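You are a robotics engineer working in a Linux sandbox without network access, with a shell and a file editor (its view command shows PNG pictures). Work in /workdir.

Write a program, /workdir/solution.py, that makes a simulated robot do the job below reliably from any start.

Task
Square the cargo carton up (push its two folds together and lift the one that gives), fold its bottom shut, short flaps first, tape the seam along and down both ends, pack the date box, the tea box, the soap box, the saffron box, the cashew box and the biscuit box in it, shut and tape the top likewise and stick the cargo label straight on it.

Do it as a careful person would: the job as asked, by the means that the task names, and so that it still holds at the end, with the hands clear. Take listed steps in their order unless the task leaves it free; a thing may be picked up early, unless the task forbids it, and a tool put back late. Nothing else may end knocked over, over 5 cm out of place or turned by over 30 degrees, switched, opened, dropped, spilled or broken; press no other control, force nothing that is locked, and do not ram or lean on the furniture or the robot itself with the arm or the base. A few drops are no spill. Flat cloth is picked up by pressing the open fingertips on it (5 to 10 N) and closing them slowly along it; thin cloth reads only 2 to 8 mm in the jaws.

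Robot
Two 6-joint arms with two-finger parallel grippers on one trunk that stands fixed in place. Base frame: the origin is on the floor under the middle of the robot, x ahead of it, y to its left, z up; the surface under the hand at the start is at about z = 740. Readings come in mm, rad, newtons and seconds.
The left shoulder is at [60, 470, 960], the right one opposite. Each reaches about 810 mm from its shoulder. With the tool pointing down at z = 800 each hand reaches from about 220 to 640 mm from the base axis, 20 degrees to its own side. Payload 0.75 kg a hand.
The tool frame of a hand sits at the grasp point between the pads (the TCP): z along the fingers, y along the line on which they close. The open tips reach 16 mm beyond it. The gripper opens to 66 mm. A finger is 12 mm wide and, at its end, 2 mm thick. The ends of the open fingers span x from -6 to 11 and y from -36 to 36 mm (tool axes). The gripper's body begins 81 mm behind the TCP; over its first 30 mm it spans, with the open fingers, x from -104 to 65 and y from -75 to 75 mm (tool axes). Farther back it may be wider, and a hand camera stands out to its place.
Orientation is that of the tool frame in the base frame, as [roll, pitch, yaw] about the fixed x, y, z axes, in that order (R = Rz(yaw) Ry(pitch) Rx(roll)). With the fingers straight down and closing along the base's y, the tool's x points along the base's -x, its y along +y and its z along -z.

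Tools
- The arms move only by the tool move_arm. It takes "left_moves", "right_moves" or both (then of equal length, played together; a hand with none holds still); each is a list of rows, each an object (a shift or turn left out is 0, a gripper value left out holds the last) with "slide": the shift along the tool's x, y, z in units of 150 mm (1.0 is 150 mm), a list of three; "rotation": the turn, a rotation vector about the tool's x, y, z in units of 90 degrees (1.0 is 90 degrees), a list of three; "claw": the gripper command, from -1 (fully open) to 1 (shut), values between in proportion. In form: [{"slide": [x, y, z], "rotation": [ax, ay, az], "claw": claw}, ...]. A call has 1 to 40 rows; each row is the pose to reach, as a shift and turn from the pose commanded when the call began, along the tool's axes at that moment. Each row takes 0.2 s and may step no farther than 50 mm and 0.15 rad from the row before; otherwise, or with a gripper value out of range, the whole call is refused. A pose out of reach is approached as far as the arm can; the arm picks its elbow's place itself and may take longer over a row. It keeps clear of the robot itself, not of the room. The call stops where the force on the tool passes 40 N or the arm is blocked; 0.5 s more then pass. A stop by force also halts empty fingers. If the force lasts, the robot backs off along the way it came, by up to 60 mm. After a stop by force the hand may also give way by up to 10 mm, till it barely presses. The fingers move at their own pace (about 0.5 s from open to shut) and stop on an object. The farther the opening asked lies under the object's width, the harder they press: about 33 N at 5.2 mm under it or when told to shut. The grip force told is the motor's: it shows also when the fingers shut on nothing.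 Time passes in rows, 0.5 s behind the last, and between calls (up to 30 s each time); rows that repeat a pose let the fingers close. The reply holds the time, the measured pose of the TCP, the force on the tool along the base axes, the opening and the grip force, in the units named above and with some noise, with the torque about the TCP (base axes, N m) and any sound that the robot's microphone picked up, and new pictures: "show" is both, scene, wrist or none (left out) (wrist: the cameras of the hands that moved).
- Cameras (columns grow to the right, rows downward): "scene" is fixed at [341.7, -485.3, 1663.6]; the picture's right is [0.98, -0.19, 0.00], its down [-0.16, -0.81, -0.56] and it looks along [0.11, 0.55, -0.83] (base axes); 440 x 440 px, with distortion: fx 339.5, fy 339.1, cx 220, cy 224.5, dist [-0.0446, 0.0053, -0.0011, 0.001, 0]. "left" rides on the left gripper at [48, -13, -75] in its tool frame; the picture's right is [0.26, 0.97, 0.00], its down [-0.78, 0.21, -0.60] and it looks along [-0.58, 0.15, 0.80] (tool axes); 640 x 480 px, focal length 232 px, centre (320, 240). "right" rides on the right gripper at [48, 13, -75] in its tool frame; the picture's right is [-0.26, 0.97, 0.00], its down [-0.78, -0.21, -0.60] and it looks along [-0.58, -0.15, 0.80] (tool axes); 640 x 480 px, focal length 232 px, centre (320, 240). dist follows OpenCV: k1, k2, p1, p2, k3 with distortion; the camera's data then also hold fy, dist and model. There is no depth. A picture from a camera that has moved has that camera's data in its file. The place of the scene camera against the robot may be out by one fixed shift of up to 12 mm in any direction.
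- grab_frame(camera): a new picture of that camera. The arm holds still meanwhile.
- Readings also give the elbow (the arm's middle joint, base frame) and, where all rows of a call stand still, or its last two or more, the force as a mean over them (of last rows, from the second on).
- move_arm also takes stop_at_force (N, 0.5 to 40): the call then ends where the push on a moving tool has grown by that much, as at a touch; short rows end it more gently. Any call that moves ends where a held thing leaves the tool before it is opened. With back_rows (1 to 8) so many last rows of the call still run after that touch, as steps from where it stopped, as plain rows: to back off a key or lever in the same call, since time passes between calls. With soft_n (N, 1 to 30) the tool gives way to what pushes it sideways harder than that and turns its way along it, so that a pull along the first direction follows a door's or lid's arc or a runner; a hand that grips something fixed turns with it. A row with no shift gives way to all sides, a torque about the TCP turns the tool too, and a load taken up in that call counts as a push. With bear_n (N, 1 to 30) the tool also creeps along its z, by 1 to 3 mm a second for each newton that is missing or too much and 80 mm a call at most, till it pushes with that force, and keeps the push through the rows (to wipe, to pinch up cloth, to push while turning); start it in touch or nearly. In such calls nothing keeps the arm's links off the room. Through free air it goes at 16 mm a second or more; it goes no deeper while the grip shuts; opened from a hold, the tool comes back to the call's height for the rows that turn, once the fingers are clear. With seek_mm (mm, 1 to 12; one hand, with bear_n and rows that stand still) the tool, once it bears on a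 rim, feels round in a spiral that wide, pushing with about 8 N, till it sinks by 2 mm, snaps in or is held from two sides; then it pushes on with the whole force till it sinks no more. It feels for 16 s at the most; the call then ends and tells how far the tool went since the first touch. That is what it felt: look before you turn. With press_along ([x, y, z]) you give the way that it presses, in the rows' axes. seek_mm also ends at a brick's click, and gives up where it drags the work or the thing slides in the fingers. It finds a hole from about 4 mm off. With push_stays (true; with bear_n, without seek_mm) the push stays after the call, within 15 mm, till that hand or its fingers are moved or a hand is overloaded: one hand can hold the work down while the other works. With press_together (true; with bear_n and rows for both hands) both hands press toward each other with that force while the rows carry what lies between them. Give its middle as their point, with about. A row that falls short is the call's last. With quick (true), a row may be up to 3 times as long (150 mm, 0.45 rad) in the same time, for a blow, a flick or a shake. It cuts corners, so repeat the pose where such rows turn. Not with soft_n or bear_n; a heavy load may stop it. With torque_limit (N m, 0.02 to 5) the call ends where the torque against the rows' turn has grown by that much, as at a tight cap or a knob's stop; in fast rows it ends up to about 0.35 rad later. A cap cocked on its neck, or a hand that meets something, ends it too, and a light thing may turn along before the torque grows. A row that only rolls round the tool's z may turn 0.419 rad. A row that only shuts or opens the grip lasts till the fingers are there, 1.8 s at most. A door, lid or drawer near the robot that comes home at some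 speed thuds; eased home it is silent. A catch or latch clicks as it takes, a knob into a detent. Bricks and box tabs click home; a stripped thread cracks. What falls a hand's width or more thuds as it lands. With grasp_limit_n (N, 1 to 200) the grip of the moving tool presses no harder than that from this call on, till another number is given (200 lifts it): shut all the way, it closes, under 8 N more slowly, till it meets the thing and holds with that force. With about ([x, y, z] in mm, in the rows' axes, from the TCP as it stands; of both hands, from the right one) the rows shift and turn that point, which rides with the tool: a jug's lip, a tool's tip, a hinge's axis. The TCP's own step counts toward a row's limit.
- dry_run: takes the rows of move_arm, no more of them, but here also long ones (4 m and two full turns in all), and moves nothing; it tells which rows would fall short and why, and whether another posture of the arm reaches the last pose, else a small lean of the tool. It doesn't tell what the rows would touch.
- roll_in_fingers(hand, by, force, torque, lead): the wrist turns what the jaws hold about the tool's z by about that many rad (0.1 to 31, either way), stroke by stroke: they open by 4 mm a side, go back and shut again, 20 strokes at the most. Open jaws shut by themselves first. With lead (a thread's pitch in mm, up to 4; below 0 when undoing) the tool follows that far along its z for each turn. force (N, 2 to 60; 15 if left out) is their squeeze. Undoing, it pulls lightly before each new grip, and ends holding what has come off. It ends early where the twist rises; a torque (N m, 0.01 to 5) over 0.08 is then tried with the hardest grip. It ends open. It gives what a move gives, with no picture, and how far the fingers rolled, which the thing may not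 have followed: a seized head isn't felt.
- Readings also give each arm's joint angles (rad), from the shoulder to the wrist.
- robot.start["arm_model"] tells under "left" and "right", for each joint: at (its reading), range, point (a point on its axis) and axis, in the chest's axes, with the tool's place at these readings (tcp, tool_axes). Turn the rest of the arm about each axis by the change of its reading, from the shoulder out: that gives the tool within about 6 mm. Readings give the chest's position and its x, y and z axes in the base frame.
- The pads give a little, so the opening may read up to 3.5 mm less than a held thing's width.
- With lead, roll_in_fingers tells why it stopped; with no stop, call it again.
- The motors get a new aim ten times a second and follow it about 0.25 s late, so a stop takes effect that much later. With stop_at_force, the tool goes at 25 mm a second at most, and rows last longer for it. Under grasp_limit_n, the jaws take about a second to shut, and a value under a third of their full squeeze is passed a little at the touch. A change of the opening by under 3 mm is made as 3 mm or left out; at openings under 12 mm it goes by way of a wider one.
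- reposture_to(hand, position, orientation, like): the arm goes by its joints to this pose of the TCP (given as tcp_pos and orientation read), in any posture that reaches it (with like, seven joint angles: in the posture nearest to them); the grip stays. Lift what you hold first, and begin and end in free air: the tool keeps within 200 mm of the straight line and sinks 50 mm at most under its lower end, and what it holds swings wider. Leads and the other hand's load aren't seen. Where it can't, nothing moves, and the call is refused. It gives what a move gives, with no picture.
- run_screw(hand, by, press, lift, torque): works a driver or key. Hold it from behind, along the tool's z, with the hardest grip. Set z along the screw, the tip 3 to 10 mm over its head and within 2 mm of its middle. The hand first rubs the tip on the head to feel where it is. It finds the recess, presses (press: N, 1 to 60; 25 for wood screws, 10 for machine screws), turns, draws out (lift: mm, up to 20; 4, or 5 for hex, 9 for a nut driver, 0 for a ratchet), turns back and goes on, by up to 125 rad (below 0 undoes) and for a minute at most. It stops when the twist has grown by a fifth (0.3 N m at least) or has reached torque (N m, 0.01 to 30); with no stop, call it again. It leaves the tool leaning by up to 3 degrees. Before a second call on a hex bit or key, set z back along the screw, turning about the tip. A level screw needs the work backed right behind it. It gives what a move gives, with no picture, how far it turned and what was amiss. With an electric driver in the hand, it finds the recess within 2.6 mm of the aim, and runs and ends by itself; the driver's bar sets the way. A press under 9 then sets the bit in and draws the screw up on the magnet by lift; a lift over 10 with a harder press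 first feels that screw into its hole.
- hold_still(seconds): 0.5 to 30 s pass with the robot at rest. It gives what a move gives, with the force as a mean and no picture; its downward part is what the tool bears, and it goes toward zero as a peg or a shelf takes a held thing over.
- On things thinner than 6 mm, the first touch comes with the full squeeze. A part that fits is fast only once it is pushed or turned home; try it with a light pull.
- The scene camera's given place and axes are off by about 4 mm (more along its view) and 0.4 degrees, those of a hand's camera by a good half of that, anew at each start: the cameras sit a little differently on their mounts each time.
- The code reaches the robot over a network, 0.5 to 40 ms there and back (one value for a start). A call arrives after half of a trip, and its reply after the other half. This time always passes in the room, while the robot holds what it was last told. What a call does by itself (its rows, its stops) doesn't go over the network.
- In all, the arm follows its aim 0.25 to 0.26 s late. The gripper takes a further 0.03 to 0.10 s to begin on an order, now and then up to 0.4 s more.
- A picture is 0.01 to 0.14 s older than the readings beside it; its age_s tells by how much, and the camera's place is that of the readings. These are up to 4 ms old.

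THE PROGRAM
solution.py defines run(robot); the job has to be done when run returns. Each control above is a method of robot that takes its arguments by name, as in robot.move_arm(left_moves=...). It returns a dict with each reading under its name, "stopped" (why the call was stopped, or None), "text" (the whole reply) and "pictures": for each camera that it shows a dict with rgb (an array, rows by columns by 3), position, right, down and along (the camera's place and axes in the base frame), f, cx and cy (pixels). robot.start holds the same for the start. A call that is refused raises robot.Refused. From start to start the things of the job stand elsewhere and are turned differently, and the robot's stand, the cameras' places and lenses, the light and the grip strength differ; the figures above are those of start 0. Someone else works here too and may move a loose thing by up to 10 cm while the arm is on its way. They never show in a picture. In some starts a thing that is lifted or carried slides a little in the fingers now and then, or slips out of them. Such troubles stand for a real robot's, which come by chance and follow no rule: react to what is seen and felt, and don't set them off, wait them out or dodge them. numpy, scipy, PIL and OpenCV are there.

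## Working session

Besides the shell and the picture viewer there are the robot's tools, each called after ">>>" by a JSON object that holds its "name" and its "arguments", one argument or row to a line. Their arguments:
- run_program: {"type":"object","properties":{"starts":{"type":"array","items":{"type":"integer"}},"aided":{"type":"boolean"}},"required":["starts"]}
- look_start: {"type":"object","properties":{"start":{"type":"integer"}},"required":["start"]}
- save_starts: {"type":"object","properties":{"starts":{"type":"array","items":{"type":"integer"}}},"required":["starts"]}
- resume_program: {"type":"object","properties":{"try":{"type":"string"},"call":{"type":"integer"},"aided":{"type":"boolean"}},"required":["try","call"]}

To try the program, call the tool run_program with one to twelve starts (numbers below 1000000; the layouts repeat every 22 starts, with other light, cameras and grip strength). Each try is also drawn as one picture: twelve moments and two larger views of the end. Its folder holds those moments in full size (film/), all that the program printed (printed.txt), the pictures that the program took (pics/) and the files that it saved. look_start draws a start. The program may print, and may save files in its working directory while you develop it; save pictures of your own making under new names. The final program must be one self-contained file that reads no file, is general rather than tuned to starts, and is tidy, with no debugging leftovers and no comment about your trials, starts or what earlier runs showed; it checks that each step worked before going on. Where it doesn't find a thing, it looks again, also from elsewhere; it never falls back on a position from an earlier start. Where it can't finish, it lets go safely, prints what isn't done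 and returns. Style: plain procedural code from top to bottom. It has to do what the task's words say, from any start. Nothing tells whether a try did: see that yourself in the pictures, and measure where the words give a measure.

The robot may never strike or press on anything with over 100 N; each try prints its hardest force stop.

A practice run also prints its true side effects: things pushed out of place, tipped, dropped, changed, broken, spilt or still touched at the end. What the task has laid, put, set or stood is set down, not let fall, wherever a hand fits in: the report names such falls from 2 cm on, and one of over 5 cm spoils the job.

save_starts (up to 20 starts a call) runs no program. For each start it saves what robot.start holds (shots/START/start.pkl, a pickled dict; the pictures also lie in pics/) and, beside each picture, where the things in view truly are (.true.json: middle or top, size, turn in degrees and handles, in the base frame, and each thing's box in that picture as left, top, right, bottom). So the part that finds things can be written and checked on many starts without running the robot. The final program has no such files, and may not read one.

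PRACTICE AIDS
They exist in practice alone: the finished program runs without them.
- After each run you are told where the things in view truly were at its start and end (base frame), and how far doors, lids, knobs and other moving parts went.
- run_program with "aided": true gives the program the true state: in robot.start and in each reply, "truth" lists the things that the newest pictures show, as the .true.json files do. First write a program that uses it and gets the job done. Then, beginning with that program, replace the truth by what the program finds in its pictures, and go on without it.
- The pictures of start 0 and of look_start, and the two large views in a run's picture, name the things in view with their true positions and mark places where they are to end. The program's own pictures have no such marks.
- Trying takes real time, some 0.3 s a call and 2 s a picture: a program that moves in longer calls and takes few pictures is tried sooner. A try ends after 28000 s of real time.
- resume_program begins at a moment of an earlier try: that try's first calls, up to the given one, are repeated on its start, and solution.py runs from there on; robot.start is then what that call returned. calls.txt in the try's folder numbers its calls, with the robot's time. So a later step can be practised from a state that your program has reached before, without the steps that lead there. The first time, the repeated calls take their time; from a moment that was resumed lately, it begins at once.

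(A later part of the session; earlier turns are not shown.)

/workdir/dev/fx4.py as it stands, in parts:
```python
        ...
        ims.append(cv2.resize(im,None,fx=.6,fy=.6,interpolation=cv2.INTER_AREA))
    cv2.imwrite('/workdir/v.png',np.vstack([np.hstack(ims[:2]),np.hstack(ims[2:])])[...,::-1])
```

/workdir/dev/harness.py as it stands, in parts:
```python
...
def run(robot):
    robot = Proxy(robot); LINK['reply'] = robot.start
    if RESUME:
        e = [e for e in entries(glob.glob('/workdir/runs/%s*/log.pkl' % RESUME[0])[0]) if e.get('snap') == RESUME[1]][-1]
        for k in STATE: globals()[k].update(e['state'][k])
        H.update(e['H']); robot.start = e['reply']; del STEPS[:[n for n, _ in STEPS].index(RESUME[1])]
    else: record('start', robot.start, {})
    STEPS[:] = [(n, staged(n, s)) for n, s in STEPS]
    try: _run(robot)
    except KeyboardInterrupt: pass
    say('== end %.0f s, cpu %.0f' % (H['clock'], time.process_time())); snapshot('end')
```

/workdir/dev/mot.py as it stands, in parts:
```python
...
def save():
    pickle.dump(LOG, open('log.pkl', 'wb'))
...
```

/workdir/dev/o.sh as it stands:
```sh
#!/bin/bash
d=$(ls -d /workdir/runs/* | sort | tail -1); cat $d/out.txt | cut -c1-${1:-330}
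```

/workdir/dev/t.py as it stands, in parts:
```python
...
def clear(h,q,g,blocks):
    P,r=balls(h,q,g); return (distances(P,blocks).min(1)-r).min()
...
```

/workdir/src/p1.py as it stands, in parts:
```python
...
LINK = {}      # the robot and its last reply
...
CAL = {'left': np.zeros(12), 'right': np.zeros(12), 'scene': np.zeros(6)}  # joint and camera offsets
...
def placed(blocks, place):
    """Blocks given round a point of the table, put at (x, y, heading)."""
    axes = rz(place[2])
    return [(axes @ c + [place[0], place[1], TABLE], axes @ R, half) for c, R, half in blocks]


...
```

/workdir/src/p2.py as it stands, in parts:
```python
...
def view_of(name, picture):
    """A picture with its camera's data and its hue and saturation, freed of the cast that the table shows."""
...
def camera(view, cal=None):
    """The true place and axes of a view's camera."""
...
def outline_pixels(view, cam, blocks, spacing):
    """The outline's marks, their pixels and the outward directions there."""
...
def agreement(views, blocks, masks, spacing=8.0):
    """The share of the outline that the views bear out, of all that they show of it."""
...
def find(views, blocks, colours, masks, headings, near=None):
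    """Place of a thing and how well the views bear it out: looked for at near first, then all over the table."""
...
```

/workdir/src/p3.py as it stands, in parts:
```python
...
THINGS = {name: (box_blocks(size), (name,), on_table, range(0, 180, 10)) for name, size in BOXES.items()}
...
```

>>> {"name": "run_program", "arguments": {
  "starts": [0,1,2,3,5,7,11,12,14,19],
  "aided": true
}}

```text
start 0: the program ran to its end; ended at 115 s after 49 calls; force stops 0; side effects: none; picture: runs/081_start0/film.png
truly, at the start (base frame, mm): cargo carton middle [427.0, 107.0, 742.0], turned -73.0 degrees; date box middle [347.0, 339.0, 758.0], turned -76.0 degrees; cargo carton inside top [385.0, 94.0, 828.0], turned -73.0 degrees; tea box middle [352.0, 494.0, 760.0], turned -90.0 degrees; soap box middle [657.0, 161.0, 755.0], turned 98.0 degrees; saffron box middle [480.0, 331.0, 751.0], turned -47.0 degrees; cashew box middle [605.0, 279.0, 759.0], turned 175.0 degrees; biscuit box middle [533.0, 547.0, 757.0], turned 87.0 degrees; cargo label middle [360.0, -310.0, 815.0], turned -65.0 degrees; cargo carton front bottom flap middle [338.0, 80.0, 742.0], turned to 0.0 degrees (shut 90.0, open 0.0); cargo carton left bottom flap middle [331.0, 115.0, 749.0], turned to 0.0 degrees (shut 90.0, open 0.0); cargo carton back bottom flap middle [387.0, -83.0, 752.0], turned to 0.0 degrees (shut 90.0, open 0.0); cargo carton left wall middle [417.0, 141.0, 749.0], turned to 2.0 degrees (shut 90.0, open 0.0); cargo carton back wall middle [477.0, -55.0, 752.0], turned to 178.0 degrees (shut 90.0, open 0.0); cargo carton left top flap middle [503.0, 167.0, 749.0], turned to 0.0 degrees (shut 90.0, open 0.0); cargo carton front top flap middle [517.0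, 135.0, 742.0], turned to 0.0 degrees (shut 90.0, open 0.0)
truly, at the end (base frame, mm): cargo carton middle [427.0, 107.0, 742.0], turned -73.0 degrees; date box middle [347.0, 339.0, 758.0], turned -76.0 degrees; cargo carton inside top [385.0, 94.0, 828.0], turned -73.0 degrees; tea box middle [352.0, 494.0, 760.0], turned -90.0 degrees; soap box middle [657.0, 161.0, 755.0], turned 98.0 degrees; saffron box middle [480.0, 331.0, 751.0], turned -47.0 degrees; cashew box middle [605.0, 279.0, 759.0], turned 175.0 degrees; biscuit box middle [533.0, 547.0, 757.0], turned 87.0 degrees; cargo label middle [360.0, -310.0, 815.0], turned -65.0 degrees; label feeder middle [383.0, -299.0, 777.0], turned -65.0 degrees; cargo carton left wall middle [417.0, 141.0, 749.0], turned to 2.0 degrees (shut 90.0, open 0.0); cargo carton left bottom flap middle [331.0, 115.0, 749.0], turned to 0.0 degrees (shut 90.0, open 0.0); cargo carton right bottom flap middle [401.0, -115.0, 745.0], turned to -0.0 degrees (shut 90.0, open 0.0); cargo carton left top flap middle [503.0, 167.0, 749.0], turned to 0.0 degrees (shut 90.0, open 0.0)
truly, parts that move: cargo carton front bottom flap turns from 90 (shut) to 0 (open) degrees: 0 at the start, 0 to 0 on the way, 0 at the end; cargo carton left bottom flap turns from 90 (shut) to 0 (open) degrees: 0 at the start, 0 to 0 on the way, 0 at the end; cargo carton back bottom flap turns from 90 (shut) to 0 (open) degrees: 0 at the start, 0 to 0 on the way, 0 at the end; cargo carton left wall turns from 90 (shut) to 0 (open) degrees: 2 at the start, 2 to 2 on the way, 2 at the end; cargo carton back wall turns from 90 (shut) to 0 (open) degrees: 178 at the start, 178 to 178 on the way, 178 at the end; cargo carton left top flap turns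 from 90 (shut) to 0 (open) degrees: 0 at the start, 0 to 0 on the way, 0 at the end; cargo carton front top flap turns from 90 (shut) to 0 (open) degrees: 0 at the start, 0 to 0 on the way, 0 at the end; cargo carton back top flap turns from 90 (shut) to 0 (open) degrees: 0 at the start, 0 to 0 on the way, 0 at the end

start 1: the program ran to its end; ended at 113 s after 49 calls; force stops 0; side effects: none; picture: runs/081_start1/film.png
truly, at the start (base frame, mm): cargo carton middle [430.0, 120.0, 742.0], turned -99.0 degrees; date box middle [340.0, 359.0, 758.0], turned -89.0 degrees; cargo carton inside top [386.0, 127.0, 828.0], turned -99.0 degrees; tea box middle [338.0, 504.0, 760.0], turned 104.0 degrees; soap box middle [477.0, 490.0, 755.0], turned -65.0 degrees; saffron box middle [623.0, 468.0, 751.0], turned 160.0 degrees; cashew box middle [508.0, 306.0, 759.0], turned 14.0 degrees; biscuit box middle [724.0, 367.0, 757.0], turned -143.0 degrees; cargo label middle [371.0, -295.0, 815.0], turned -60.0 degrees; cargo carton back bottom flap middle [311.0, -34.0, 752.0], turned to 0.0 degrees (shut 90.0, open 0.0); cargo carton right bottom flap middle [310.0, -69.0, 745.0], turned to -0.0 degrees (shut 90.0, open 0.0); cargo carton front bottom flap middle [337.0, 134.0, 742.0], turned to 0.0 degrees (shut 90.0, open 0.0); cargo carton back wall middle [404.0, -48.0, 752.0], turned to 178.0 degrees (shut 90.0, open 0.0); cargo carton left bottom flap middle [346.0, 168.0, 749.0], turned to 0.0 degrees (shut 90.0, open 0.0); cargo carton right wall middle [399.0, -83.0, 745.0], turned to 2.0 degrees (shut 90.0, open 0.0); cargo carton left wall middle [435.0, 155.0, 749.0], turned to 2.0 degrees (shut 90.0, open 0.0)
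truly, at the end (base frame, mm): cargo carton middle [430.0, 120.0, 742.0], turned -99.0 degrees; date box middle [340.0, 359.0, 758.0], turned -89.0 degrees; cargo carton inside top [386.0, 127.0, 828.0], turned -99.0 degrees; tea box middle [338.0, 504.0, 760.0], turned 104.0 degrees; soap box middle [477.0, 490.0, 755.0], turned -65.0 degrees; saffron box middle [623.0, 468.0, 751.0], turned 160.0 degrees; cashew box middle [508.0, 306.0, 759.0], turned 14.0 degrees; biscuit box middle [724.0, 367.0, 757.0], turned -143.0 degrees; cargo label middle [371.0, -295.0, 815.0], turned -60.0 degrees; label feeder middle [393.0, -282.0, 777.0], turned -60.0 degrees; cargo carton left bottom flap middle [346.0, 168.0, 749.0], turned to 0.0 degrees (shut 90.0, open 0.0); cargo carton front bottom flap middle [337.0, 134.0, 742.0], turned to 0.0 degrees (shut 90.0, open 0.0); cargo carton left wall middle [435.0, 155.0, 749.0], turned to 2.0 degrees (shut 90.0, open 0.0); red tape gun middle [630.0, -358.0, 769.0], turned 65.0 degrees
truly, parts that move: cargo carton back bottom flap turns from 90 (shut) to 0 (open) degrees: 0 at the start, 0 to 0 on the way, 0 at the end; cargo carton right bottom flap turns from 90 (shut) to 0 (open) degrees: -0 at the start, -0 to -0 on the way, -0 at the end; cargo carton front bottom flap turns from 90 (shut) to 0 (open) degrees: 0 at the start, 0 to 0 on the way, 0 at the end; cargo carton back wall turns from 90 (shut) to 0 (open) degrees: 178 at the start, 178 to 178 on the way, 178 at the end; cargo carton left bottom flap turns from 90 (shut) to 0 (open) degrees: 0 at the start, 0 to 0 on the way, 0 at the end; cargo carton right wall turns from 90 (shut) to 0 (open) degrees: 2 at the start, 2 to 2 on the way, 2 at the end; cargo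 carton left wall turns from 90 (shut) to 0 (open) degrees: 2 at the start, 2 to 2 on the way, 2 at the end; cargo carton left top flap turns from 90 (shut) to 0 (open) degrees: 0 at the start, 0 to 0 on the way, 0 at the end

start 2: the program ran to its end; ended at 115 s after 49 calls; force stops 0; side effects: none; picture: runs/081_start2/film.png
truly, at the start (base frame, mm): cargo carton middle [429.0, 113.0, 742.0], turned -90.0 degrees; date box middle [290.0, 384.0, 758.0], turned 61.0 degrees; cargo carton inside top [384.0, 113.0, 828.0], turned -90.0 degrees; tea box middle [294.0, 512.0, 760.0], turned -140.0 degrees; soap box middle [408.0, 487.0, 755.0], turned -170.0 degrees; saffron box middle [554.0, 280.0, 751.0], turned -179.0 degrees; cashew box middle [461.0, 309.0, 759.0], turned 63.0 degrees; biscuit box middle [582.0, 382.0, 757.0], turned -111.0 degrees; cargo label middle [302.0, -287.0, 815.0], turned -119.0 degrees; cargo carton back bottom flap middle [334.0, -56.0, 752.0], turned to 0.0 degrees (shut 90.0, open 0.0); cargo carton front bottom flap middle [335.0, 114.0, 742.0], turned to 0.0 degrees (shut 90.0, open 0.0); cargo carton left bottom flap middle [339.0, 149.0, 749.0], turned to 0.0 degrees (shut 90.0, open 0.0); cargo carton back wall middle [428.0, -57.0, 752.0], turned to 178.0 degrees (shut 90.0, open 0.0); cargo carton left wall middle [429.0, 148.0, 749.0], turned to 2.0 degrees (shut 90.0, open 0.0); cargo carton back top flap middle [522.0, -57.0, 752.0], turned to 0.0 degrees (shut 90.0, open 0.0); cargo carton front top flap middle [523.0, 112.0, 742.0], turned to 0.0 degrees (shut 90.0, open 0.0)
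truly, at the end (base frame, mm): cargo carton middle [429.0, 113.0, 742.0], turned -90.0 degrees; date box middle [290.0, 384.0, 758.0], turned 61.0 degrees; cargo carton inside top [384.0, 113.0, 828.0], turned -90.0 degrees; tea box middle [294.0, 512.0, 760.0], turned -140.0 degrees; soap box middle [408.0, 487.0, 755.0], turned -170.0 degrees; saffron box middle [554.0, 280.0, 751.0], turned -179.0 degrees; cashew box middle [461.0, 309.0, 759.0], turned 63.0 degrees; biscuit box middle [582.0, 382.0, 757.0], turned -111.0 degrees; cargo label middle [302.0, -287.0, 815.0], turned -119.0 degrees; label feeder middle [325.0, -300.0, 777.0], turned -119.0 degrees; cargo carton left bottom flap middle [339.0, 149.0, 749.0], turned to 0.0 degrees (shut 90.0, open 0.0); cargo carton left wall middle [429.0, 148.0, 749.0], turned to 2.0 degrees (shut 90.0, open 0.0); cargo carton front bottom flap middle [335.0, 114.0, 742.0], turned to 0.0 degrees (shut 90.0, open 0.0); red tape gun middle [634.0, -381.0, 769.0], turned 65.0 degrees; cargo carton right bottom flap middle [338.0, -91.0, 745.0], turned to -0.0 degrees (shut 90.0, open 0.0)
truly, parts that move: cargo carton back bottom flap turns from 90 (shut) to 0 (open) degrees: 0 at the start, 0 to 0 on the way, 0 at the end; cargo carton front bottom flap turns from 90 (shut) to 0 (open) degrees: 0 at the start, 0 to 0 on the way, 0 at the end; cargo carton left bottom flap turns from 90 (shut) to 0 (open) degrees: 0 at the start, 0 to 0 on the way, 0 at the end; cargo carton back wall turns from 90 (shut) to 0 (open) degrees: 178 at the start, 178 to 178 on the way, 178 at the end; cargo carton left wall turns from 90 (shut) to 0 (open) degrees: 2 at the start, 2 to 2 on the way, 2 at the end; cargo carton back top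 flap turns from 90 (shut) to 0 (open) degrees: 0 at the start, 0 to 0 on the way, 0 at the end; cargo carton front top flap turns from 90 (shut) to 0 (open) degrees: 0 at the start, 0 to 0 on the way, 0 at the end; cargo carton left top flap turns from 90 (shut) to 0 (open) degrees: 0 at the start, 0 to 0 on the way, 0 at the end

start 3: the program ran to its end; ended at 114 s after 49 calls; force stops 0; side effects: none; picture: runs/081_start3/film.png
truly, at the start (base frame, mm): cargo carton middle [370.0, 135.0, 742.0], turned -90.0 degrees; date box middle [521.0, 504.0, 758.0], turned 2.0 degrees; cargo carton inside top [325.0, 135.0, 828.0], turned -90.0 degrees; tea box middle [239.0, 525.0, 760.0], turned 174.0 degrees; soap box middle [248.0, 326.0, 755.0], turned -170.0 degrees; saffron box middle [358.0, 539.0, 751.0], turned 24.0 degrees; cashew box middle [583.0, 352.0, 759.0], turned -19.0 degrees; biscuit box middle [385.0, 344.0, 757.0], turned 34.0 degrees; cargo label middle [270.0, -265.0, 815.0], turned -90.0 degrees; cargo carton back bottom flap middle [276.0, -35.0, 752.0], turned to 0.0 degrees (shut 90.0, open 0.0); cargo carton back wall middle [370.0, -35.0, 752.0], turned to 178.0 degrees (shut 90.0, open 0.0); cargo carton right bottom flap middle [280.0, -70.0, 745.0], turned to -0.0 degrees (shut 90.0, open 0.0); cargo carton right wall middle [370.0, -70.0, 745.0], turned to 2.0 degrees (shut 90.0, open 0.0); cargo carton front bottom flap middle [276.0, 135.0, 742.0], turned to 0.0 degrees (shut 90.0, open 0.0); cargo carton left bottom flap middle [280.0, 170.0, 749.0], turned to 0.0 degrees (shut 90.0, open 0.0); cargo carton back top flap middle [464.0, -35.0, 752.0], turned to 0.0 degrees (shut 90.0, open 0.0)
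truly, at the end (base frame, mm): cargo carton middle [370.0, 135.0, 742.0], turned -90.0 degrees; date box middle [521.0, 504.0, 758.0], turned 2.0 degrees; cargo carton inside top [325.0, 135.0, 828.0], turned -90.0 degrees; tea box middle [239.0, 525.0, 760.0], turned 174.0 degrees; soap box middle [248.0, 326.0, 755.0], turned -170.0 degrees; saffron box middle [358.0, 539.0, 751.0], turned 24.0 degrees; cashew box middle [583.0, 352.0, 759.0], turned -19.0 degrees; biscuit box middle [385.0, 344.0, 757.0], turned 34.0 degrees; cargo label middle [270.0, -265.0, 815.0], turned -90.0 degrees; label feeder middle [296.0, -265.0, 777.0], turned -90.0 degrees; red tape gun middle [523.0, -371.0, 769.0], turned 80.0 degrees; cargo carton left bottom flap middle [280.0, 170.0, 749.0], turned to 0.0 degrees (shut 90.0, open 0.0); cargo carton left wall middle [370.0, 170.0, 749.0], turned to 2.0 degrees (shut 90.0, open 0.0); cargo carton front bottom flap middle [276.0, 135.0, 742.0], turned to 0.0 degrees (shut 90.0, open 0.0); cargo carton left top flap middle [460.0, 170.0, 749.0], turned to 0.0 degrees (shut 90.0, open 0.0); cargo carton front top flap middle [464.0, 135.0, 742.0], turned to 0.0 degrees (shut 90.0, open 0.0)
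truly, parts that move: cargo carton back bottom flap turns from 90 (shut) to 0 (open) degrees: 0 at the start, 0 to 0 on the way, 0 at the end; cargo carton back wall turns from 90 (shut) to 0 (open) degrees: 178 at the start, 178 to 178 on the way, 178 at the end; cargo carton right bottom flap turns from 90 (shut) to 0 (open) degrees: -0 at the start, -0 to -0 on the way, -0 at the end; cargo carton right wall turns from 90 (shut) to 0 (open) degrees: 2 at the start, 2 to 2 on the way, 2 at the end; cargo carton front bottom flap turns from 90 (shut) to 0 (open) degrees: 0 at the start, 0 to 0 on the way, 0 at the end; cargo carton left bottom flap turns from 90 (shut) to 0 (open) degrees: 0 at the start, 0 to 0 on the way, 0 at the end; cargo carton back top flap turns from 90 (shut) to 0 (open) degrees: 0 at the start, 0 to 0 on the way, 0 at the end; cargo carton left wall turns from 90 (shut) to 0 (open) degrees: 2 at the start, 2 to 2 on the way, 2 at the end

start 5: the program ran to its end; ended at 114 s after 49 calls; force stops 0; side effects: none; picture: runs/081_start5/film.png
truly, at the start (base frame, mm): cargo carton middle [391.0, 111.0, 742.0], turned -79.0 degrees; date box middle [371.0, 381.0, 758.0], turned -1.0 degrees; cargo carton inside top [348.0, 103.0, 828.0], turned -79.0 degrees; tea box middle [385.0, 488.0, 760.0], turned -61.0 degrees; soap box middle [492.0, 331.0, 755.0], turned 116.0 degrees; saffron box middle [520.0, 480.0, 751.0], turned 95.0 degrees; cashew box middle [629.0, 329.0, 759.0], turned -159.0 degrees; biscuit box middle [660.0, 454.0, 757.0], turned 52.0 degrees; cargo label middle [411.0, -323.0, 815.0], turned -65.0 degrees; cargo carton front bottom flap middle [299.0, 93.0, 742.0], turned to 0.0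 degrees (shut 90.0, open 0.0); cargo carton left bottom flap middle [296.0, 128.0, 749.0], turned to 0.0 degrees (shut 90.0, open 0.0); cargo carton back bottom flap middle [333.0, -74.0, 752.0], turned to 0.0 degrees (shut 90.0, open 0.0); cargo carton left wall middle [384.0, 146.0, 749.0], turned to 2.0 degrees (shut 90.0, open 0.0); cargo carton right bottom flap middle [343.0, -107.0, 745.0], turned to -0.0 degrees (shut 90.0, open 0.0); cargo carton back wall middle [425.0, -55.0, 752.0], turned to 178.0 degrees (shut 90.0, open 0.0); cargo carton left top flap middle [473.0, 163.0, 749.0], turned to 0.0 degrees (shut 90.0, open 0.0)
truly, at the end (base frame, mm): cargo carton middle [391.0, 111.0, 742.0], turned -79.0 degrees; date box middle [371.0, 381.0, 758.0], turned -1.0 degrees; cargo carton inside top [348.0, 103.0, 828.0], turned -79.0 degrees; tea box middle [385.0, 488.0, 760.0], turned -61.0 degrees; soap box middle [492.0, 331.0, 755.0], turned 116.0 degrees; saffron box middle [520.0, 480.0, 751.0], turned 95.0 degrees; cashew box middle [629.0, 329.0, 759.0], turned -159.0 degrees; biscuit box middle [660.0, 454.0, 757.0], turned 52.0 degrees; cargo label middle [411.0, -323.0, 815.0], turned -65.0 degrees; label feeder middle [434.0, -312.0, 777.0], turned -65.0 degrees; cargo carton left wall middle [384.0, 146.0, 749.0], turned to 2.0 degrees (shut 90.0, open 0.0); cargo carton left bottom flap middle [296.0, 128.0, 749.0], turned to 0.0 degrees (shut 90.0, open 0.0); cargo carton left top flap middle [473.0, 163.0, 749.0], turned to 0.0 degrees (shut 90.0, open 0.0); cargo carton right bottom flap middle [343.0, -107.0, 745.0], turned to -0.0 degrees (shut 90.0, open 0.0); cargo carton front bottom flap middle [299.0, 93.0, 742.0], turned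 to 0.0 degrees (shut 90.0, open 0.0)
truly, parts that move: cargo carton front bottom flap turns from 90 (shut) to 0 (open) degrees: 0 at the start, 0 to 0 on the way, 0 at the end; cargo carton left bottom flap turns from 90 (shut) to 0 (open) degrees: 0 at the start, 0 to 0 on the way, 0 at the end; cargo carton back bottom flap turns from 90 (shut) to 0 (open) degrees: 0 at the start, 0 to 0 on the way, 0 at the end; cargo carton left wall turns from 90 (shut) to 0 (open) degrees: 2 at the start, 2 to 2 on the way, 2 at the end; cargo carton right bottom flap turns from 90 (shut) to 0 (open) degrees: -0 at the start, -0 to -0 on the way, -0 at the end; cargo carton back wall turns from 90 (shut) to 0 (open) degrees: 178 at the start, 178 to 178 on the way, 178 at the end; cargo carton left top flap turns from 90 (shut) to 0 (open) degrees: 0 at the start, 0 to 0 on the way, 0 at the end; cargo carton front top flap turns from 90 (shut) to 0 (open) degrees: 0 at the start, 0 to 0 on the way, 0 at the end

start 7: the program ran to its end; ended at 114 s after 49 calls; force stops 0; side effects: none; picture: runs/081_start7/film.png
truly, at the start (base frame, mm): cargo carton middle [370.0, 135.0, 742.0], turned -90.0 degrees; date box middle [290.0, 411.0, 758.0], turned -66.0 degrees; cargo carton inside top [325.0, 135.0, 828.0], turned -90.0 degrees; tea box middle [267.0, 519.0, 760.0], turned -13.0 degrees; soap box middle [424.0, 399.0, 755.0], turned 39.0 degrees; saffron box middle [404.0, 505.0, 751.0], turned 114.0 degrees; cashew box middle [531.0, 314.0, 759.0], turned 1.0 degrees; biscuit box middle [526.0, 511.0, 757.0], turned 32.0 degrees; cargo label middle [270.0, -265.0, 815.0], turned -90.0 degrees; cargo carton back bottom flap middle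 [276.0, -35.0, 752.0], turned to 0.0 degrees (shut 90.0, open 0.0); cargo carton back wall middle [370.0, -35.0, 752.0], turned to 178.0 degrees (shut 90.0, open 0.0); cargo carton front bottom flap middle [276.0, 135.0, 742.0], turned to 0.0 degrees (shut 90.0, open 0.0); cargo carton left bottom flap middle [280.0, 170.0, 749.0], turned to 0.0 degrees (shut 90.0, open 0.0); cargo carton left wall middle [370.0, 170.0, 749.0], turned to 2.0 degrees (shut 90.0, open 0.0); cargo carton back top flap middle [464.0, -35.0, 752.0], turned to 0.0 degrees (shut 90.0, open 0.0); cargo carton front top flap middle [464.0, 135.0, 742.0], turned to 0.0 degrees (shut 90.0, open 0.0)
truly, at the end (base frame, mm): cargo carton middle [370.0, 135.0, 742.0], turned -90.0 degrees; date box middle [290.0, 411.0, 758.0], turned -66.0 degrees; cargo carton inside top [325.0, 135.0, 828.0], turned -90.0 degrees; tea box middle [267.0, 519.0, 760.0], turned -13.0 degrees; soap box middle [424.0, 399.0, 755.0], turned 39.0 degrees; saffron box middle [404.0, 505.0, 751.0], turned 114.0 degrees; cashew box middle [531.0, 314.0, 759.0], turned 1.0 degrees; biscuit box middle [526.0, 511.0, 757.0], turned 32.0 degrees; cargo label middle [270.0, -265.0, 815.0], turned -90.0 degrees; label feeder middle [296.0, -265.0, 777.0], turned -90.0 degrees; red tape gun middle [523.0, -371.0, 769.0], turned 80.0 degrees; cargo carton left bottom flap middle [280.0, 170.0, 749.0], turned to 0.0 degrees (shut 90.0, open 0.0); cargo carton left wall middle [370.0, 170.0, 749.0], turned to 2.0 degrees (shut 90.0, open 0.0); cargo carton front bottom flap middle [276.0, 135.0, 742.0], turned to 0.0 degrees (shut 90.0, open 0.0); cargo carton left top flap middle [460.0, 170.0, 749.0], turned to 0.0 degrees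 (shut 90.0, open 0.0)
truly, parts that move: cargo carton back bottom flap turns from 90 (shut) to 0 (open) degrees: 0 at the start, 0 to 0 on the way, 0 at the end; cargo carton back wall turns from 90 (shut) to 0 (open) degrees: 178 at the start, 178 to 178 on the way, 178 at the end; cargo carton front bottom flap turns from 90 (shut) to 0 (open) degrees: 0 at the start, 0 to 0 on the way, 0 at the end; cargo carton left bottom flap turns from 90 (shut) to 0 (open) degrees: 0 at the start, 0 to 0 on the way, 0 at the end; cargo carton left wall turns from 90 (shut) to 0 (open) degrees: 2 at the start, 2 to 2 on the way, 2 at the end; cargo carton back top flap turns from 90 (shut) to 0 (open) degrees: 0 at the start, 0 to 0 on the way, 0 at the end; cargo carton front top flap turns from 90 (shut) to 0 (open) degrees: 0 at the start, 0 to 0 on the way, 0 at the end; cargo carton left top flap turns from 90 (shut) to 0 (open) degrees: 0 at the start, 0 to 0 on the way, 0 at the end

start 11: the program crashed; ended at 252 s after 107 calls; force stops 0; side effects: none; picture: runs/081_start11/film.png
truly, at the start (base frame, mm): cargo carton middle [311.0, 112.0, 742.0], turned -89.0 degrees; date box middle [289.0, 348.0, 758.0], turned -81.0 degrees; cargo carton inside top [266.0, 112.0, 828.0], turned -89.0 degrees; tea box middle [246.0, 534.0, 760.0], turned -135.0 degrees; soap box middle [415.0, 323.0, 755.0], turned -93.0 degrees; saffron box middle [369.0, 468.0, 751.0], turned -90.0 degrees; cashew box middle [502.0, 336.0, 759.0], turned 113.0 degrees; biscuit box middle [506.0, 547.0, 757.0], turned 141.0 degrees; cargo label middle [298.0, -289.0, 815.0], turned -71.0 degrees; cargo carton back wall middle [312.0, -58.0, 752.0], turned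 to 178.0 degrees (shut 90.0, open 0.0); cargo carton back bottom flap middle [218.0, -58.0, 752.0], turned to 0.0 degrees (shut 90.0, open 0.0); cargo carton back top flap middle [406.0, -57.0, 752.0], turned to 0.0 degrees (shut 90.0, open 0.0); cargo carton front bottom flap middle [217.0, 111.0, 742.0], turned to 0.0 degrees (shut 90.0, open 0.0); cargo carton left wall middle [310.0, 147.0, 749.0], turned to 2.0 degrees (shut 90.0, open 0.0); cargo carton left bottom flap middle [220.0, 147.0, 749.0], turned to 0.0 degrees (shut 90.0, open 0.0); cargo carton front top flap middle [405.0, 113.0, 742.0], turned to 0.0 degrees (shut 90.0, open 0.0)
truly, at the end (base frame, mm): cargo carton middle [311.0, 112.0, 742.0], turned -89.0 degrees; date box middle [289.0, 348.0, 758.0], turned -81.0 degrees; cargo carton inside top [266.0, 112.0, 828.0], turned -89.0 degrees; tea box middle [246.0, 534.0, 760.0], turned -135.0 degrees; soap box middle [415.0, 323.0, 755.0], turned -93.0 degrees; saffron box middle [369.0, 468.0, 751.0], turned -90.0 degrees; cashew box middle [502.0, 336.0, 759.0], turned 113.0 degrees; biscuit box middle [506.0, 547.0, 757.0], turned 141.0 degrees; cargo label middle [298.0, -289.0, 815.0], turned -71.0 degrees; label feeder middle [323.0, -281.0, 777.0], turned -71.0 degrees; cargo carton left wall middle [310.0, 147.0, 749.0], turned to 2.0 degrees (shut 90.0, open 0.0); cargo carton left bottom flap middle [220.0, 147.0, 749.0], turned to 0.0 degrees (shut 90.0, open 0.0); cargo carton left top flap middle [400.0, 148.0, 749.0], turned to 0.0 degrees (shut 90.0, open 0.0); red tape gun middle [612.0, -373.0, 769.0], turned 68.0 degrees; cargo carton front bottom flap middle [217.0, 111.0, 742.0], turned to 0.0 degrees (shut 90.0, open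 0.0); cargo carton front top flap middle [405.0, 113.0, 742.0], turned to 0.0 degrees (shut 90.0, open 0.0)
truly, parts that move: cargo carton back wall turns from 90 (shut) to 0 (open) degrees: 178 at the start, 178 to 178 on the way, 178 at the end; cargo carton back bottom flap turns from 90 (shut) to 0 (open) degrees: 0 at the start, 0 to 0 on the way, 0 at the end; cargo carton back top flap turns from 90 (shut) to 0 (open) degrees: 0 at the start, 0 to 0 on the way, 0 at the end; cargo carton front bottom flap turns from 90 (shut) to 0 (open) degrees: 0 at the start, 0 to 0 on the way, 0 at the end; cargo carton left wall turns from 90 (shut) to 0 (open) degrees: 2 at the start, 2 to 2 on the way, 2 at the end; cargo carton left bottom flap turns from 90 (shut) to 0 (open) degrees: 0 at the start, 0 to 0 on the way, 0 at the end; cargo carton front top flap turns from 90 (shut) to 0 (open) degrees: 0 at the start, 0 to 0 on the way, 0 at the end; cargo carton left top flap turns from 90 (shut) to 0 (open) degrees: 0 at the start, 0 to 0 on the way, 0 at the end
Traceback (most recent call last):
  File "solution.py", line 907, in run
    try: _run(robot)
         ~~~~^^^^^^^
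  File "solution.py", line 839, in run
    step()
    ~~~~^^
  File "solution.py", line 894, in wrapped
    try: step()
         ~~~~^^
  File "solution.py", line 823, in survey
    calibrate()
    ~~~~~~~~~^^
  File "solution.py", line 813, in calibrate
    need(False, 'the views of the flat carton do not agree')
    ~~~~^^^^^^^^^^^^^^^^^^^^^^^^^^^^^^^^^^^^^^^^^^^^^^^^^^^^
  File "solution.py", line 882, in need
    _need(condition, trouble)
    ~~~~~^^^^^^^^^^^^^^^^^^^^
  File "solution.py", line 130, in need
    raise RuntimeError(trouble)
RuntimeError: the views of the flat carton do not agree

start 12: the program ran to its end; ended at 114 s after 49 calls; force stops 0; side effects: none; picture: runs/081_start12/film.png
truly, at the start (base frame, mm): cargo carton middle [376.0, 77.0, 742.0], turned -76.0 degrees; date box middle [337.0, 308.0, 758.0], turned -19.0 degrees; cargo carton inside top [333.0, 66.0, 828.0], turned -76.0 degrees; tea box middle [338.0, 442.0, 760.0], turned -9.0 degrees; soap box middle [393.0, 540.0, 755.0], turned -132.0 degrees; saffron box middle [554.0, 480.0, 751.0], turned -97.0 degrees; cashew box middle [465.0, 319.0, 759.0], turned -86.0 degrees; biscuit box middle [614.0, 360.0, 757.0], turned 22.0 degrees; cargo label middle [321.0, -319.0, 815.0], turned -60.0 degrees; cargo carton front bottom flap middle [285.0, 53.0, 742.0], turned to 0.0 degrees (shut 90.0, open 0.0); cargo carton left bottom flap middle [280.0, 88.0, 749.0], turned to 0.0 degrees (shut 90.0, open 0.0); cargo carton left wall middle [367.0, 111.0, 749.0], turned to 2.0 degrees (shut 90.0, open 0.0); cargo carton back bottom flap middle [327.0, -111.0, 752.0], turned to 0.0 degrees (shut 90.0, open 0.0); cargo carton back wall middle [418.0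, -88.0, 752.0], turned to 178.0 degrees (shut 90.0, open 0.0); cargo carton left top flap middle [454.0, 133.0, 749.0], turned to 0.0 degrees (shut 90.0, open 0.0); cargo carton front top flap middle [467.0, 100.0, 742.0], turned to 0.0 degrees (shut 90.0, open 0.0)
truly, at the end (base frame, mm): cargo carton middle [376.0, 77.0, 742.0], turned -76.0 degrees; date box middle [337.0, 308.0, 758.0], turned -19.0 degrees; cargo carton inside top [333.0, 66.0, 828.0], turned -76.0 degrees; tea box middle [338.0, 442.0, 760.0], turned -9.0 degrees; soap box middle [393.0, 540.0, 755.0], turned -132.0 degrees; saffron box middle [554.0, 480.0, 751.0], turned -97.0 degrees; cashew box middle [465.0, 319.0, 759.0], turned -86.0 degrees; biscuit box middle [614.0, 360.0, 757.0], turned 22.0 degrees; cargo label middle [321.0, -319.0, 815.0], turned -60.0 degrees; label feeder middle [343.0, -306.0, 777.0], turned -60.0 degrees; red tape gun middle [555.0, -411.0, 769.0], turned 103.0 degrees; cargo carton back bottom flap middle [327.0, -111.0, 752.0], turned to 0.0 degrees (shut 90.0, open 0.0); cargo carton left wall middle [367.0, 111.0, 749.0], turned to 2.0 degrees (shut 90.0, open 0.0); cargo carton right wall middle [427.0, -122.0, 745.0], turned to 2.0 degrees (shut 90.0, open 0.0); cargo carton left top flap middle [454.0, 133.0, 749.0], turned to 0.0 degrees (shut 90.0, open 0.0); cargo carton left bottom flap middle [280.0, 88.0, 749.0], turned to 0.0 degrees (shut 90.0, open 0.0)
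truly, parts that move: cargo carton front bottom flap turns from 90 (shut) to 0 (open) degrees: 0 at the start, 0 to 0 on the way, 0 at the end; cargo carton left bottom flap turns from 90 (shut) to 0 (open) degrees: 0 at the start, 0 to 0 on the way, 0 at the end; cargo carton left wall turns from 90 (shut) to 0 (open) degrees: 2 at the start, 2 to 2 on the way, 2 at the end; cargo carton back bottom flap turns from 90 (shut) to 0 (open) degrees: 0 at the start, 0 to 0 on the way, 0 at the end; cargo carton back wall turns from 90 (shut) to 0 (open) degrees: 178 at the start, 178 to 178 on the way, 178 at the end; cargo carton left top flap turns from 90 (shut) to 0 (open) degrees: 0 at the start, 0 to 0 on the way, 0 at the end; cargo carton front top flap turns from 90 (shut) to 0 (open) degrees: 0 at the start, 0 to 0 on the way, 0 at the end; cargo carton right wall turns from 90 (shut) to 0 (open) degrees: 2 at the start, 2 to 2 on the way, 2 at the end

start 14: the program ran to its end; ended at 114 s after 49 calls; force stops 0; side effects: none; picture: runs/081_start14/film.png
truly, at the start (base frame, mm): cargo carton middle [513.0, 170.0, 742.0], turned -89.0 degrees; date box middle [296.0, 331.0, 758.0], turned 13.0 degrees; cargo carton inside top [468.0, 170.0, 828.0], turned -89.0 degrees; tea box middle [477.0, 539.0, 760.0], turned -108.0 degrees; soap box middle [312.0, 448.0, 755.0], turned 37.0 degrees; saffron box middle [417.0, 385.0, 751.0], turned -177.0 degrees; cashew box middle [555.0, 346.0, 759.0], turned 10.0 degrees; biscuit box middle [633.0, 425.0, 757.0], turned 176.0 degrees; cargo label middle [312.0, -309.0, 815.0], turned -67.0 degrees; cargo carton back bottom flap middle [421.0, -1.0, 752.0], turned to 0.0 degrees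 (shut 90.0, open 0.0); cargo carton front bottom flap middle [419.0, 169.0, 742.0], turned to 0.0 degrees (shut 90.0, open 0.0); cargo carton left bottom flap middle [423.0, 205.0, 749.0], turned to 0.0 degrees (shut 90.0, open 0.0); cargo carton back wall middle [515.0, 1.0, 752.0], turned to 178.0 degrees (shut 90.0, open 0.0); cargo carton left wall middle [513.0, 206.0, 749.0], turned to 2.0 degrees (shut 90.0, open 0.0); label feeder middle [336.0, -298.0, 777.0], turned -67.0 degrees; cargo carton back top flap middle [609.0, 2.0, 752.0], turned to 0.0 degrees (shut 90.0, open 0.0)
truly, at the end (base frame, mm): cargo carton middle [513.0, 170.0, 742.0], turned -89.0 degrees; date box middle [296.0, 331.0, 758.0], turned 13.0 degrees; cargo carton inside top [468.0, 170.0, 828.0], turned -89.0 degrees; tea box middle [477.0, 539.0, 760.0], turned -108.0 degrees; soap box middle [312.0, 448.0, 755.0], turned 37.0 degrees; saffron box middle [417.0, 385.0, 751.0], turned -177.0 degrees; cashew box middle [555.0, 346.0, 759.0], turned 10.0 degrees; biscuit box middle [633.0, 425.0, 757.0], turned 176.0 degrees; cargo label middle [312.0, -309.0, 815.0], turned -67.0 degrees; label feeder middle [336.0, -298.0, 777.0], turned -67.0 degrees; red tape gun middle [534.0, -318.0, 769.0], turned 74.0 degrees; cargo carton left bottom flap middle [423.0, 205.0, 749.0], turned to 0.0 degrees (shut 90.0, open 0.0); cargo carton front bottom flap middle [419.0, 169.0, 742.0], turned to 0.0 degrees (shut 90.0, open 0.0); cargo carton left wall middle [513.0, 206.0, 749.0], turned to 2.0 degrees (shut 90.0, open 0.0)
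truly, parts that move: cargo carton back bottom flap turns from 90 (shut) to 0 (open) degrees: 0 at the start, 0 to 0 on the way, 0 at the end; cargo carton front bottom flap turns from 90 (shut) to 0 (open) degrees: 0 at the start, 0 to 0 on the way, 0 at the end; cargo carton left bottom flap turns from 90 (shut) to 0 (open) degrees: 0 at the start, 0 to 0 on the way, 0 at the end; cargo carton back wall turns from 90 (shut) to 0 (open) degrees: 178 at the start, 178 to 178 on the way, 178 at the end; cargo carton left wall turns from 90 (shut) to 0 (open) degrees: 2 at the start, 2 to 2 on the way, 2 at the end; cargo carton back top flap turns from 90 (shut) to 0 (open) degrees: 0 at the start, 0 to 0 on the way, 0 at the end; cargo carton left top flap turns from 90 (shut) to 0 (open) degrees: 0 at the start, 0 to 0 on the way, 0 at the end; cargo carton front top flap turns from 90 (shut) to 0 (open) degrees: 0 at the start, 0 to 0 on the way, 0 at the end

start 19: the program ran to its end; ended at 197 s after 84 calls; force stops 0; side effects: none; picture: runs/081_start19/film.png
truly, at the start (base frame, mm): cargo carton middle [431.0, 49.0, 742.0], turned -86.0 degrees; date box middle [582.0, 430.0, 758.0], turned 165.0 degrees; cargo carton inside top [387.0, 46.0, 828.0], turned -86.0 degrees; tea box middle [388.0, 330.0, 760.0], turned 153.0 degrees; soap box middle [521.0, 283.0, 755.0], turned -1.0 degrees; saffron box middle [428.0, 425.0, 751.0], turned 74.0 degrees; cashew box middle [697.0, 258.0, 759.0], turned 9.0 degrees; biscuit box middle [639.0, 337.0, 757.0], turned 15.0 degrees; cargo label middle [377.0, -334.0, 815.0], turned -95.0 degrees; cargo carton front bottom flap middle [338.0, 42.0, 742.0], turned to 0.0 degrees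 (shut 90.0, open 0.0); cargo carton left bottom flap middle [339.0, 78.0, 749.0], turned to 0.0 degrees (shut 90.0, open 0.0); cargo carton back bottom flap middle [350.0, -127.0, 752.0], turned to 0.0 degrees (shut 90.0, open 0.0); cargo carton left wall middle [429.0, 84.0, 749.0], turned to 2.0 degrees (shut 90.0, open 0.0); cargo carton back wall middle [444.0, -120.0, 752.0], turned to 178.0 degrees (shut 90.0, open 0.0); cargo carton left top flap middle [518.0, 91.0, 749.0], turned to 0.0 degrees (shut 90.0, open 0.0); cargo carton front top flap middle [525.0, 56.0, 742.0], turned to 0.0 degrees (shut 90.0, open 0.0)
truly, at the end (base frame, mm): cargo carton middle [431.0, 49.0, 742.0], turned -86.0 degrees; date box middle [582.0, 430.0, 758.0], turned 165.0 degrees; tea box middle [388.0, 330.0, 760.0], turned 153.0 degrees; soap box middle [521.0, 283.0, 755.0], turned -1.0 degrees; saffron box middle [428.0, 425.0, 751.0], turned 74.0 degrees; cashew box middle [697.0, 258.0, 759.0], turned 9.0 degrees; biscuit box middle [639.0, 337.0, 757.0], turned 15.0 degrees; cargo label middle [377.0, -334.0, 815.0], turned -95.0 degrees; label feeder middle [403.0, -336.0, 777.0], turned -95.0 degrees; cargo carton right bottom flap middle [357.0, -162.0, 745.0], turned to -0.0 degrees (shut 90.0, open 0.0); cargo carton back bottom flap middle [350.0, -127.0, 752.0], turned to 0.0 degrees (shut 90.0, open 0.0); red tape gun middle [638.0, -450.0, 769.0], turned 80.0 degrees; cargo carton back wall middle [444.0, -120.0, 752.0], turned to 178.0 degrees (shut 90.0, open 0.0); cargo carton left bottom flap middle [339.0, 78.0, 749.0], turned to 0.0 degrees (shut 90.0, open 0.0)
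truly, parts that move: cargo carton front bottom flap turns from 90 (shut) to 0 (open) degrees: 0 at the start, 0 to 0 on the way, 0 at the end; cargo carton left bottom flap turns from 90 (shut) to 0 (open) degrees: 0 at the start, 0 to 0 on the way, 0 at the end; cargo carton back bottom flap turns from 90 (shut) to 0 (open) degrees: 0 at the start, 0 to 0 on the way, 0 at the end; cargo carton left wall turns from 90 (shut) to 0 (open) degrees: 2 at the start, 2 to 2 on the way, 2 at the end; cargo carton back wall turns from 90 (shut) to 0 (open) degrees: 178 at the start, 178 to 178 on the way, 178 at the end; cargo carton left top flap turns from 90 (shut) to 0 (open) degrees: 0 at the start, 0 to 0 on the way, 0 at the end; cargo carton front top flap turns from 90 (shut) to 0 (open) degrees: 0 at the start, 0 to 0 on the way, 0 at the end; cargo carton right bottom flap turns from 90 (shut) to 0 (open) degrees: -0 at the start, -0 to -0 on the way, -0 at the end
```

```bash
cd /workdir; cat > dev/lib.py <<'E'
import pickle,glob,json,time,sys,os
for _f in sorted(glob.glob('/workdir/src/p*.py')): exec(compile(open(_f).read(),_f,'exec'))
from PIL import Image, ImageDraw
np.set_printoptions(precision=1,suppress=True,linewidth=200)
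def entries(path):
    with open(path,'rb') as f:
        while True:
            try: yield pickle.load(f)
            except EOFError: return
def rundir(r,s=None):
    if r=='-': r=sorted(glob.glob('/workdir/runs/*'))[-1].split('/')[-1][:3]
    return glob.glob('/workdir/runs/%s_start%s'%(r,'*' if s is None else s))[0]
def starts(r): return sorted(int(d.split('start')[1]) for d in glob.glob('/workdir/runs/%s_start*'%rundir(r).split('/')[-1][:3]))
def load(r,s=None): return [e for e in entries(rundir(r,s)+'/log.pkl') if 'snap' not in e]
def snap(r,s,name):
    e=[e for e in entries(rundir(r,s)+'/log.pkl') if e.get('snap')==name][-1]
    for k,v in e['state'].items(): globals()[k].clear(); globals()[k].update(v)
    LINK['reply']=e['reply']; return e
def views_of(L,cams=None):
    V=[]
    for e in L:
        LINK['reply']=e
        for n,p in e['cams'].items():
            if cams and n not in cams: continue
            rgb=cv2.imdecode(p['rgb'],1); V.append(view_of(n,dict(p,rgb=rgb))); V[-1].update(n=e['n'],rgb=rgb)
    return V
def truths(L):
    T={}
    for e in L: T.update({t['name']:t for t in e.get('truth',[])})
    return T
def draw(v,blocks=(),masks=None):
    im=v['rgb'].copy()
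    if masks:
        a,b=masks(v); im=(im*0.5+np.stack([a*127,b*0,b*127],-1)).astype(np.uint8)
    if len(blocks):
        for u in outline_pixels(v,camera(v),blocks,4)[1]:
            if abs(u).max()<3000: cv2.circle(im,(int(u[0]*16),int(u[1]*16)),12,(255,255,0),-1,cv2.LINE_AA,4)
    cv2.putText(im,'%d %s'%(v['n'],v['name']),(5,22),0,0.7,(255,255,255),2); return im
def sheet(ims,cols=3,w=480,out='/workdir/v.png'):
    h=w*3//4; W=Image.new('RGB',(w*cols,h*((len(ims)+cols-1)//cols)))
    for k,i in enumerate(ims):
        i=Image.fromarray(i); i.thumbnail((w,h)) if max(i.size[0]/w,i.size[1]/h)>1 else None; W.paste(i,(k%cols*w,k//cols*h))
    W.save(out)
E
cat > /tmp/a.py <<'E'
exec(open('/workdir/dev/lib.py').read())
for s in starts('081'):
    L=load('081',s); C=[e for e in L if 'calibrate' in e['tag'] and e['cams']][-17:]; CAL.update(L[-1]['cal']); V=views_of(C); T=truths(L); t=T['cargo carton']
    B=THINGS['carton'][0]; p=L[-1]['place'].get('carton')
    if p is None: p=find(V,*THINGS['carton'])[1]
    print(s,p-np.r_[t['centre'][:2],t['yaw']+90],' '.join('%d'%(100*agreement([v],placed(B,p),card_on_table)) for v in V),CAL['left'][:6],CAL['right'][:6])
    if s==11: sheet([draw(v,placed(B,p),card_on_table) for v in V[:12]],4,380)
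E
python3 /tmp/a.py; tail -qn1 runs/081*/out.txt
```

```text
0 [ 7.  -1.9 -0.1] 98 96 97 90 97 95 90 96 88 95 96 97 98 97 92 92 91 [ 1.4  0.8 -1.1 -3.6 -0.8  1.1] [-1.3 -0.  -0.1  2.4 -0.3  0.2]
1 [-3.5  3.3  0.3] 97 92 96 97 95 95 71 90 80 92 95 91 95 93 78 83 87 [ 0.   1.  -0.8 -2.3  2.6  2.8] [ 0.5  0.   0.  -1.7  1.3 -1.6]
2 [ 0.1  0.2 -0.4] 98 92 97 96 98 98 97 92 77 96 95 92 96 96 78 96 87 [-1.7 -0.1  0.4  4.3 -0.  -0.3] [ 0.4  0.6 -0.6 -1.2  0.1 -2.4]
3 [-4.2  3.1 -0.3] 98 94 97 93 98 98 91 89 83 92 92 90 97 93 80 74 56 [-0.3  0.8 -0.5  0.1  1.6  1. ] [ 0.4  0.4 -0.6 -0.7  1.5 -2.6]
5 [5.4 6.4 1.1] 97 96 94 94 96 94 93 93 86 86 95 96 96 96 87 82 76 [-0.9  0.2  0.  -0.7  0.5  0.7] [ 0.4  0.6 -0.6  0.4 -2.8 -1. ]
7 [13.5 -4.3 -0.9] 96 94 97 86 98 97 92 92 87 97 97 94 97 96 95 88 79 [-0.1  1.  -0.9  1.2 -3.6 -0.8] [-0.6  0.4 -0.5 -1.3 -0.3 -2.8]
11 [-4.9  0.2 -0.4] 95 87 89 96 80 97 94 85 76 86 93 90 81 97 88 64 42 [ 0.3  0.5  0.1 -1.3  0.1  1.5] [-0.3  0.2 -0.   1.2  0.4 -1.4]
12 [-1.3 -7.7 -0.3] 94 96 91 95 97 97 93 90 83 96 97 96 97 93 80 85 88 [ 1.3  0.3 -0.3 -1.3 -1.3  1.6] [-0.4  0.1  0.7 -1.6  1.2  1.1]
14 [ 1.9  0.2 -0.6] 93 94 96 96 97 95 85 95 92 96 96 97 95 91 87 85 86 [-0.   0.7 -0.7 -0.6  0.6 -1.1] [-0.3  0.1 -0.2 -0.2  1.4  0. ]
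19 [0.2 7.5 0.9] 97 97 92 93 98 97 70 89 75 97 97 97 98 97 62 91 87 [-0.   0.9 -0.1 -2.9  0.8 -0.5] [ 0.8  0.1 -0.2 -0.3 -1.7 -2.4]
49 == end 115 s, cpu 8
49 == end 113 s, cpu 7
107 NEED survey/calibrate/need:881 the views of the flat carton do not agree
49 == end 114 s, cpu 8
49 == end 114 s, cpu 8
84 == end 197 s, cpu 14
49 == end 115 s, cpu 8
49 == end 114 s, cpu 8
49 == end 114 s, cpu 7
49 == end 114 s, cpu 7
```

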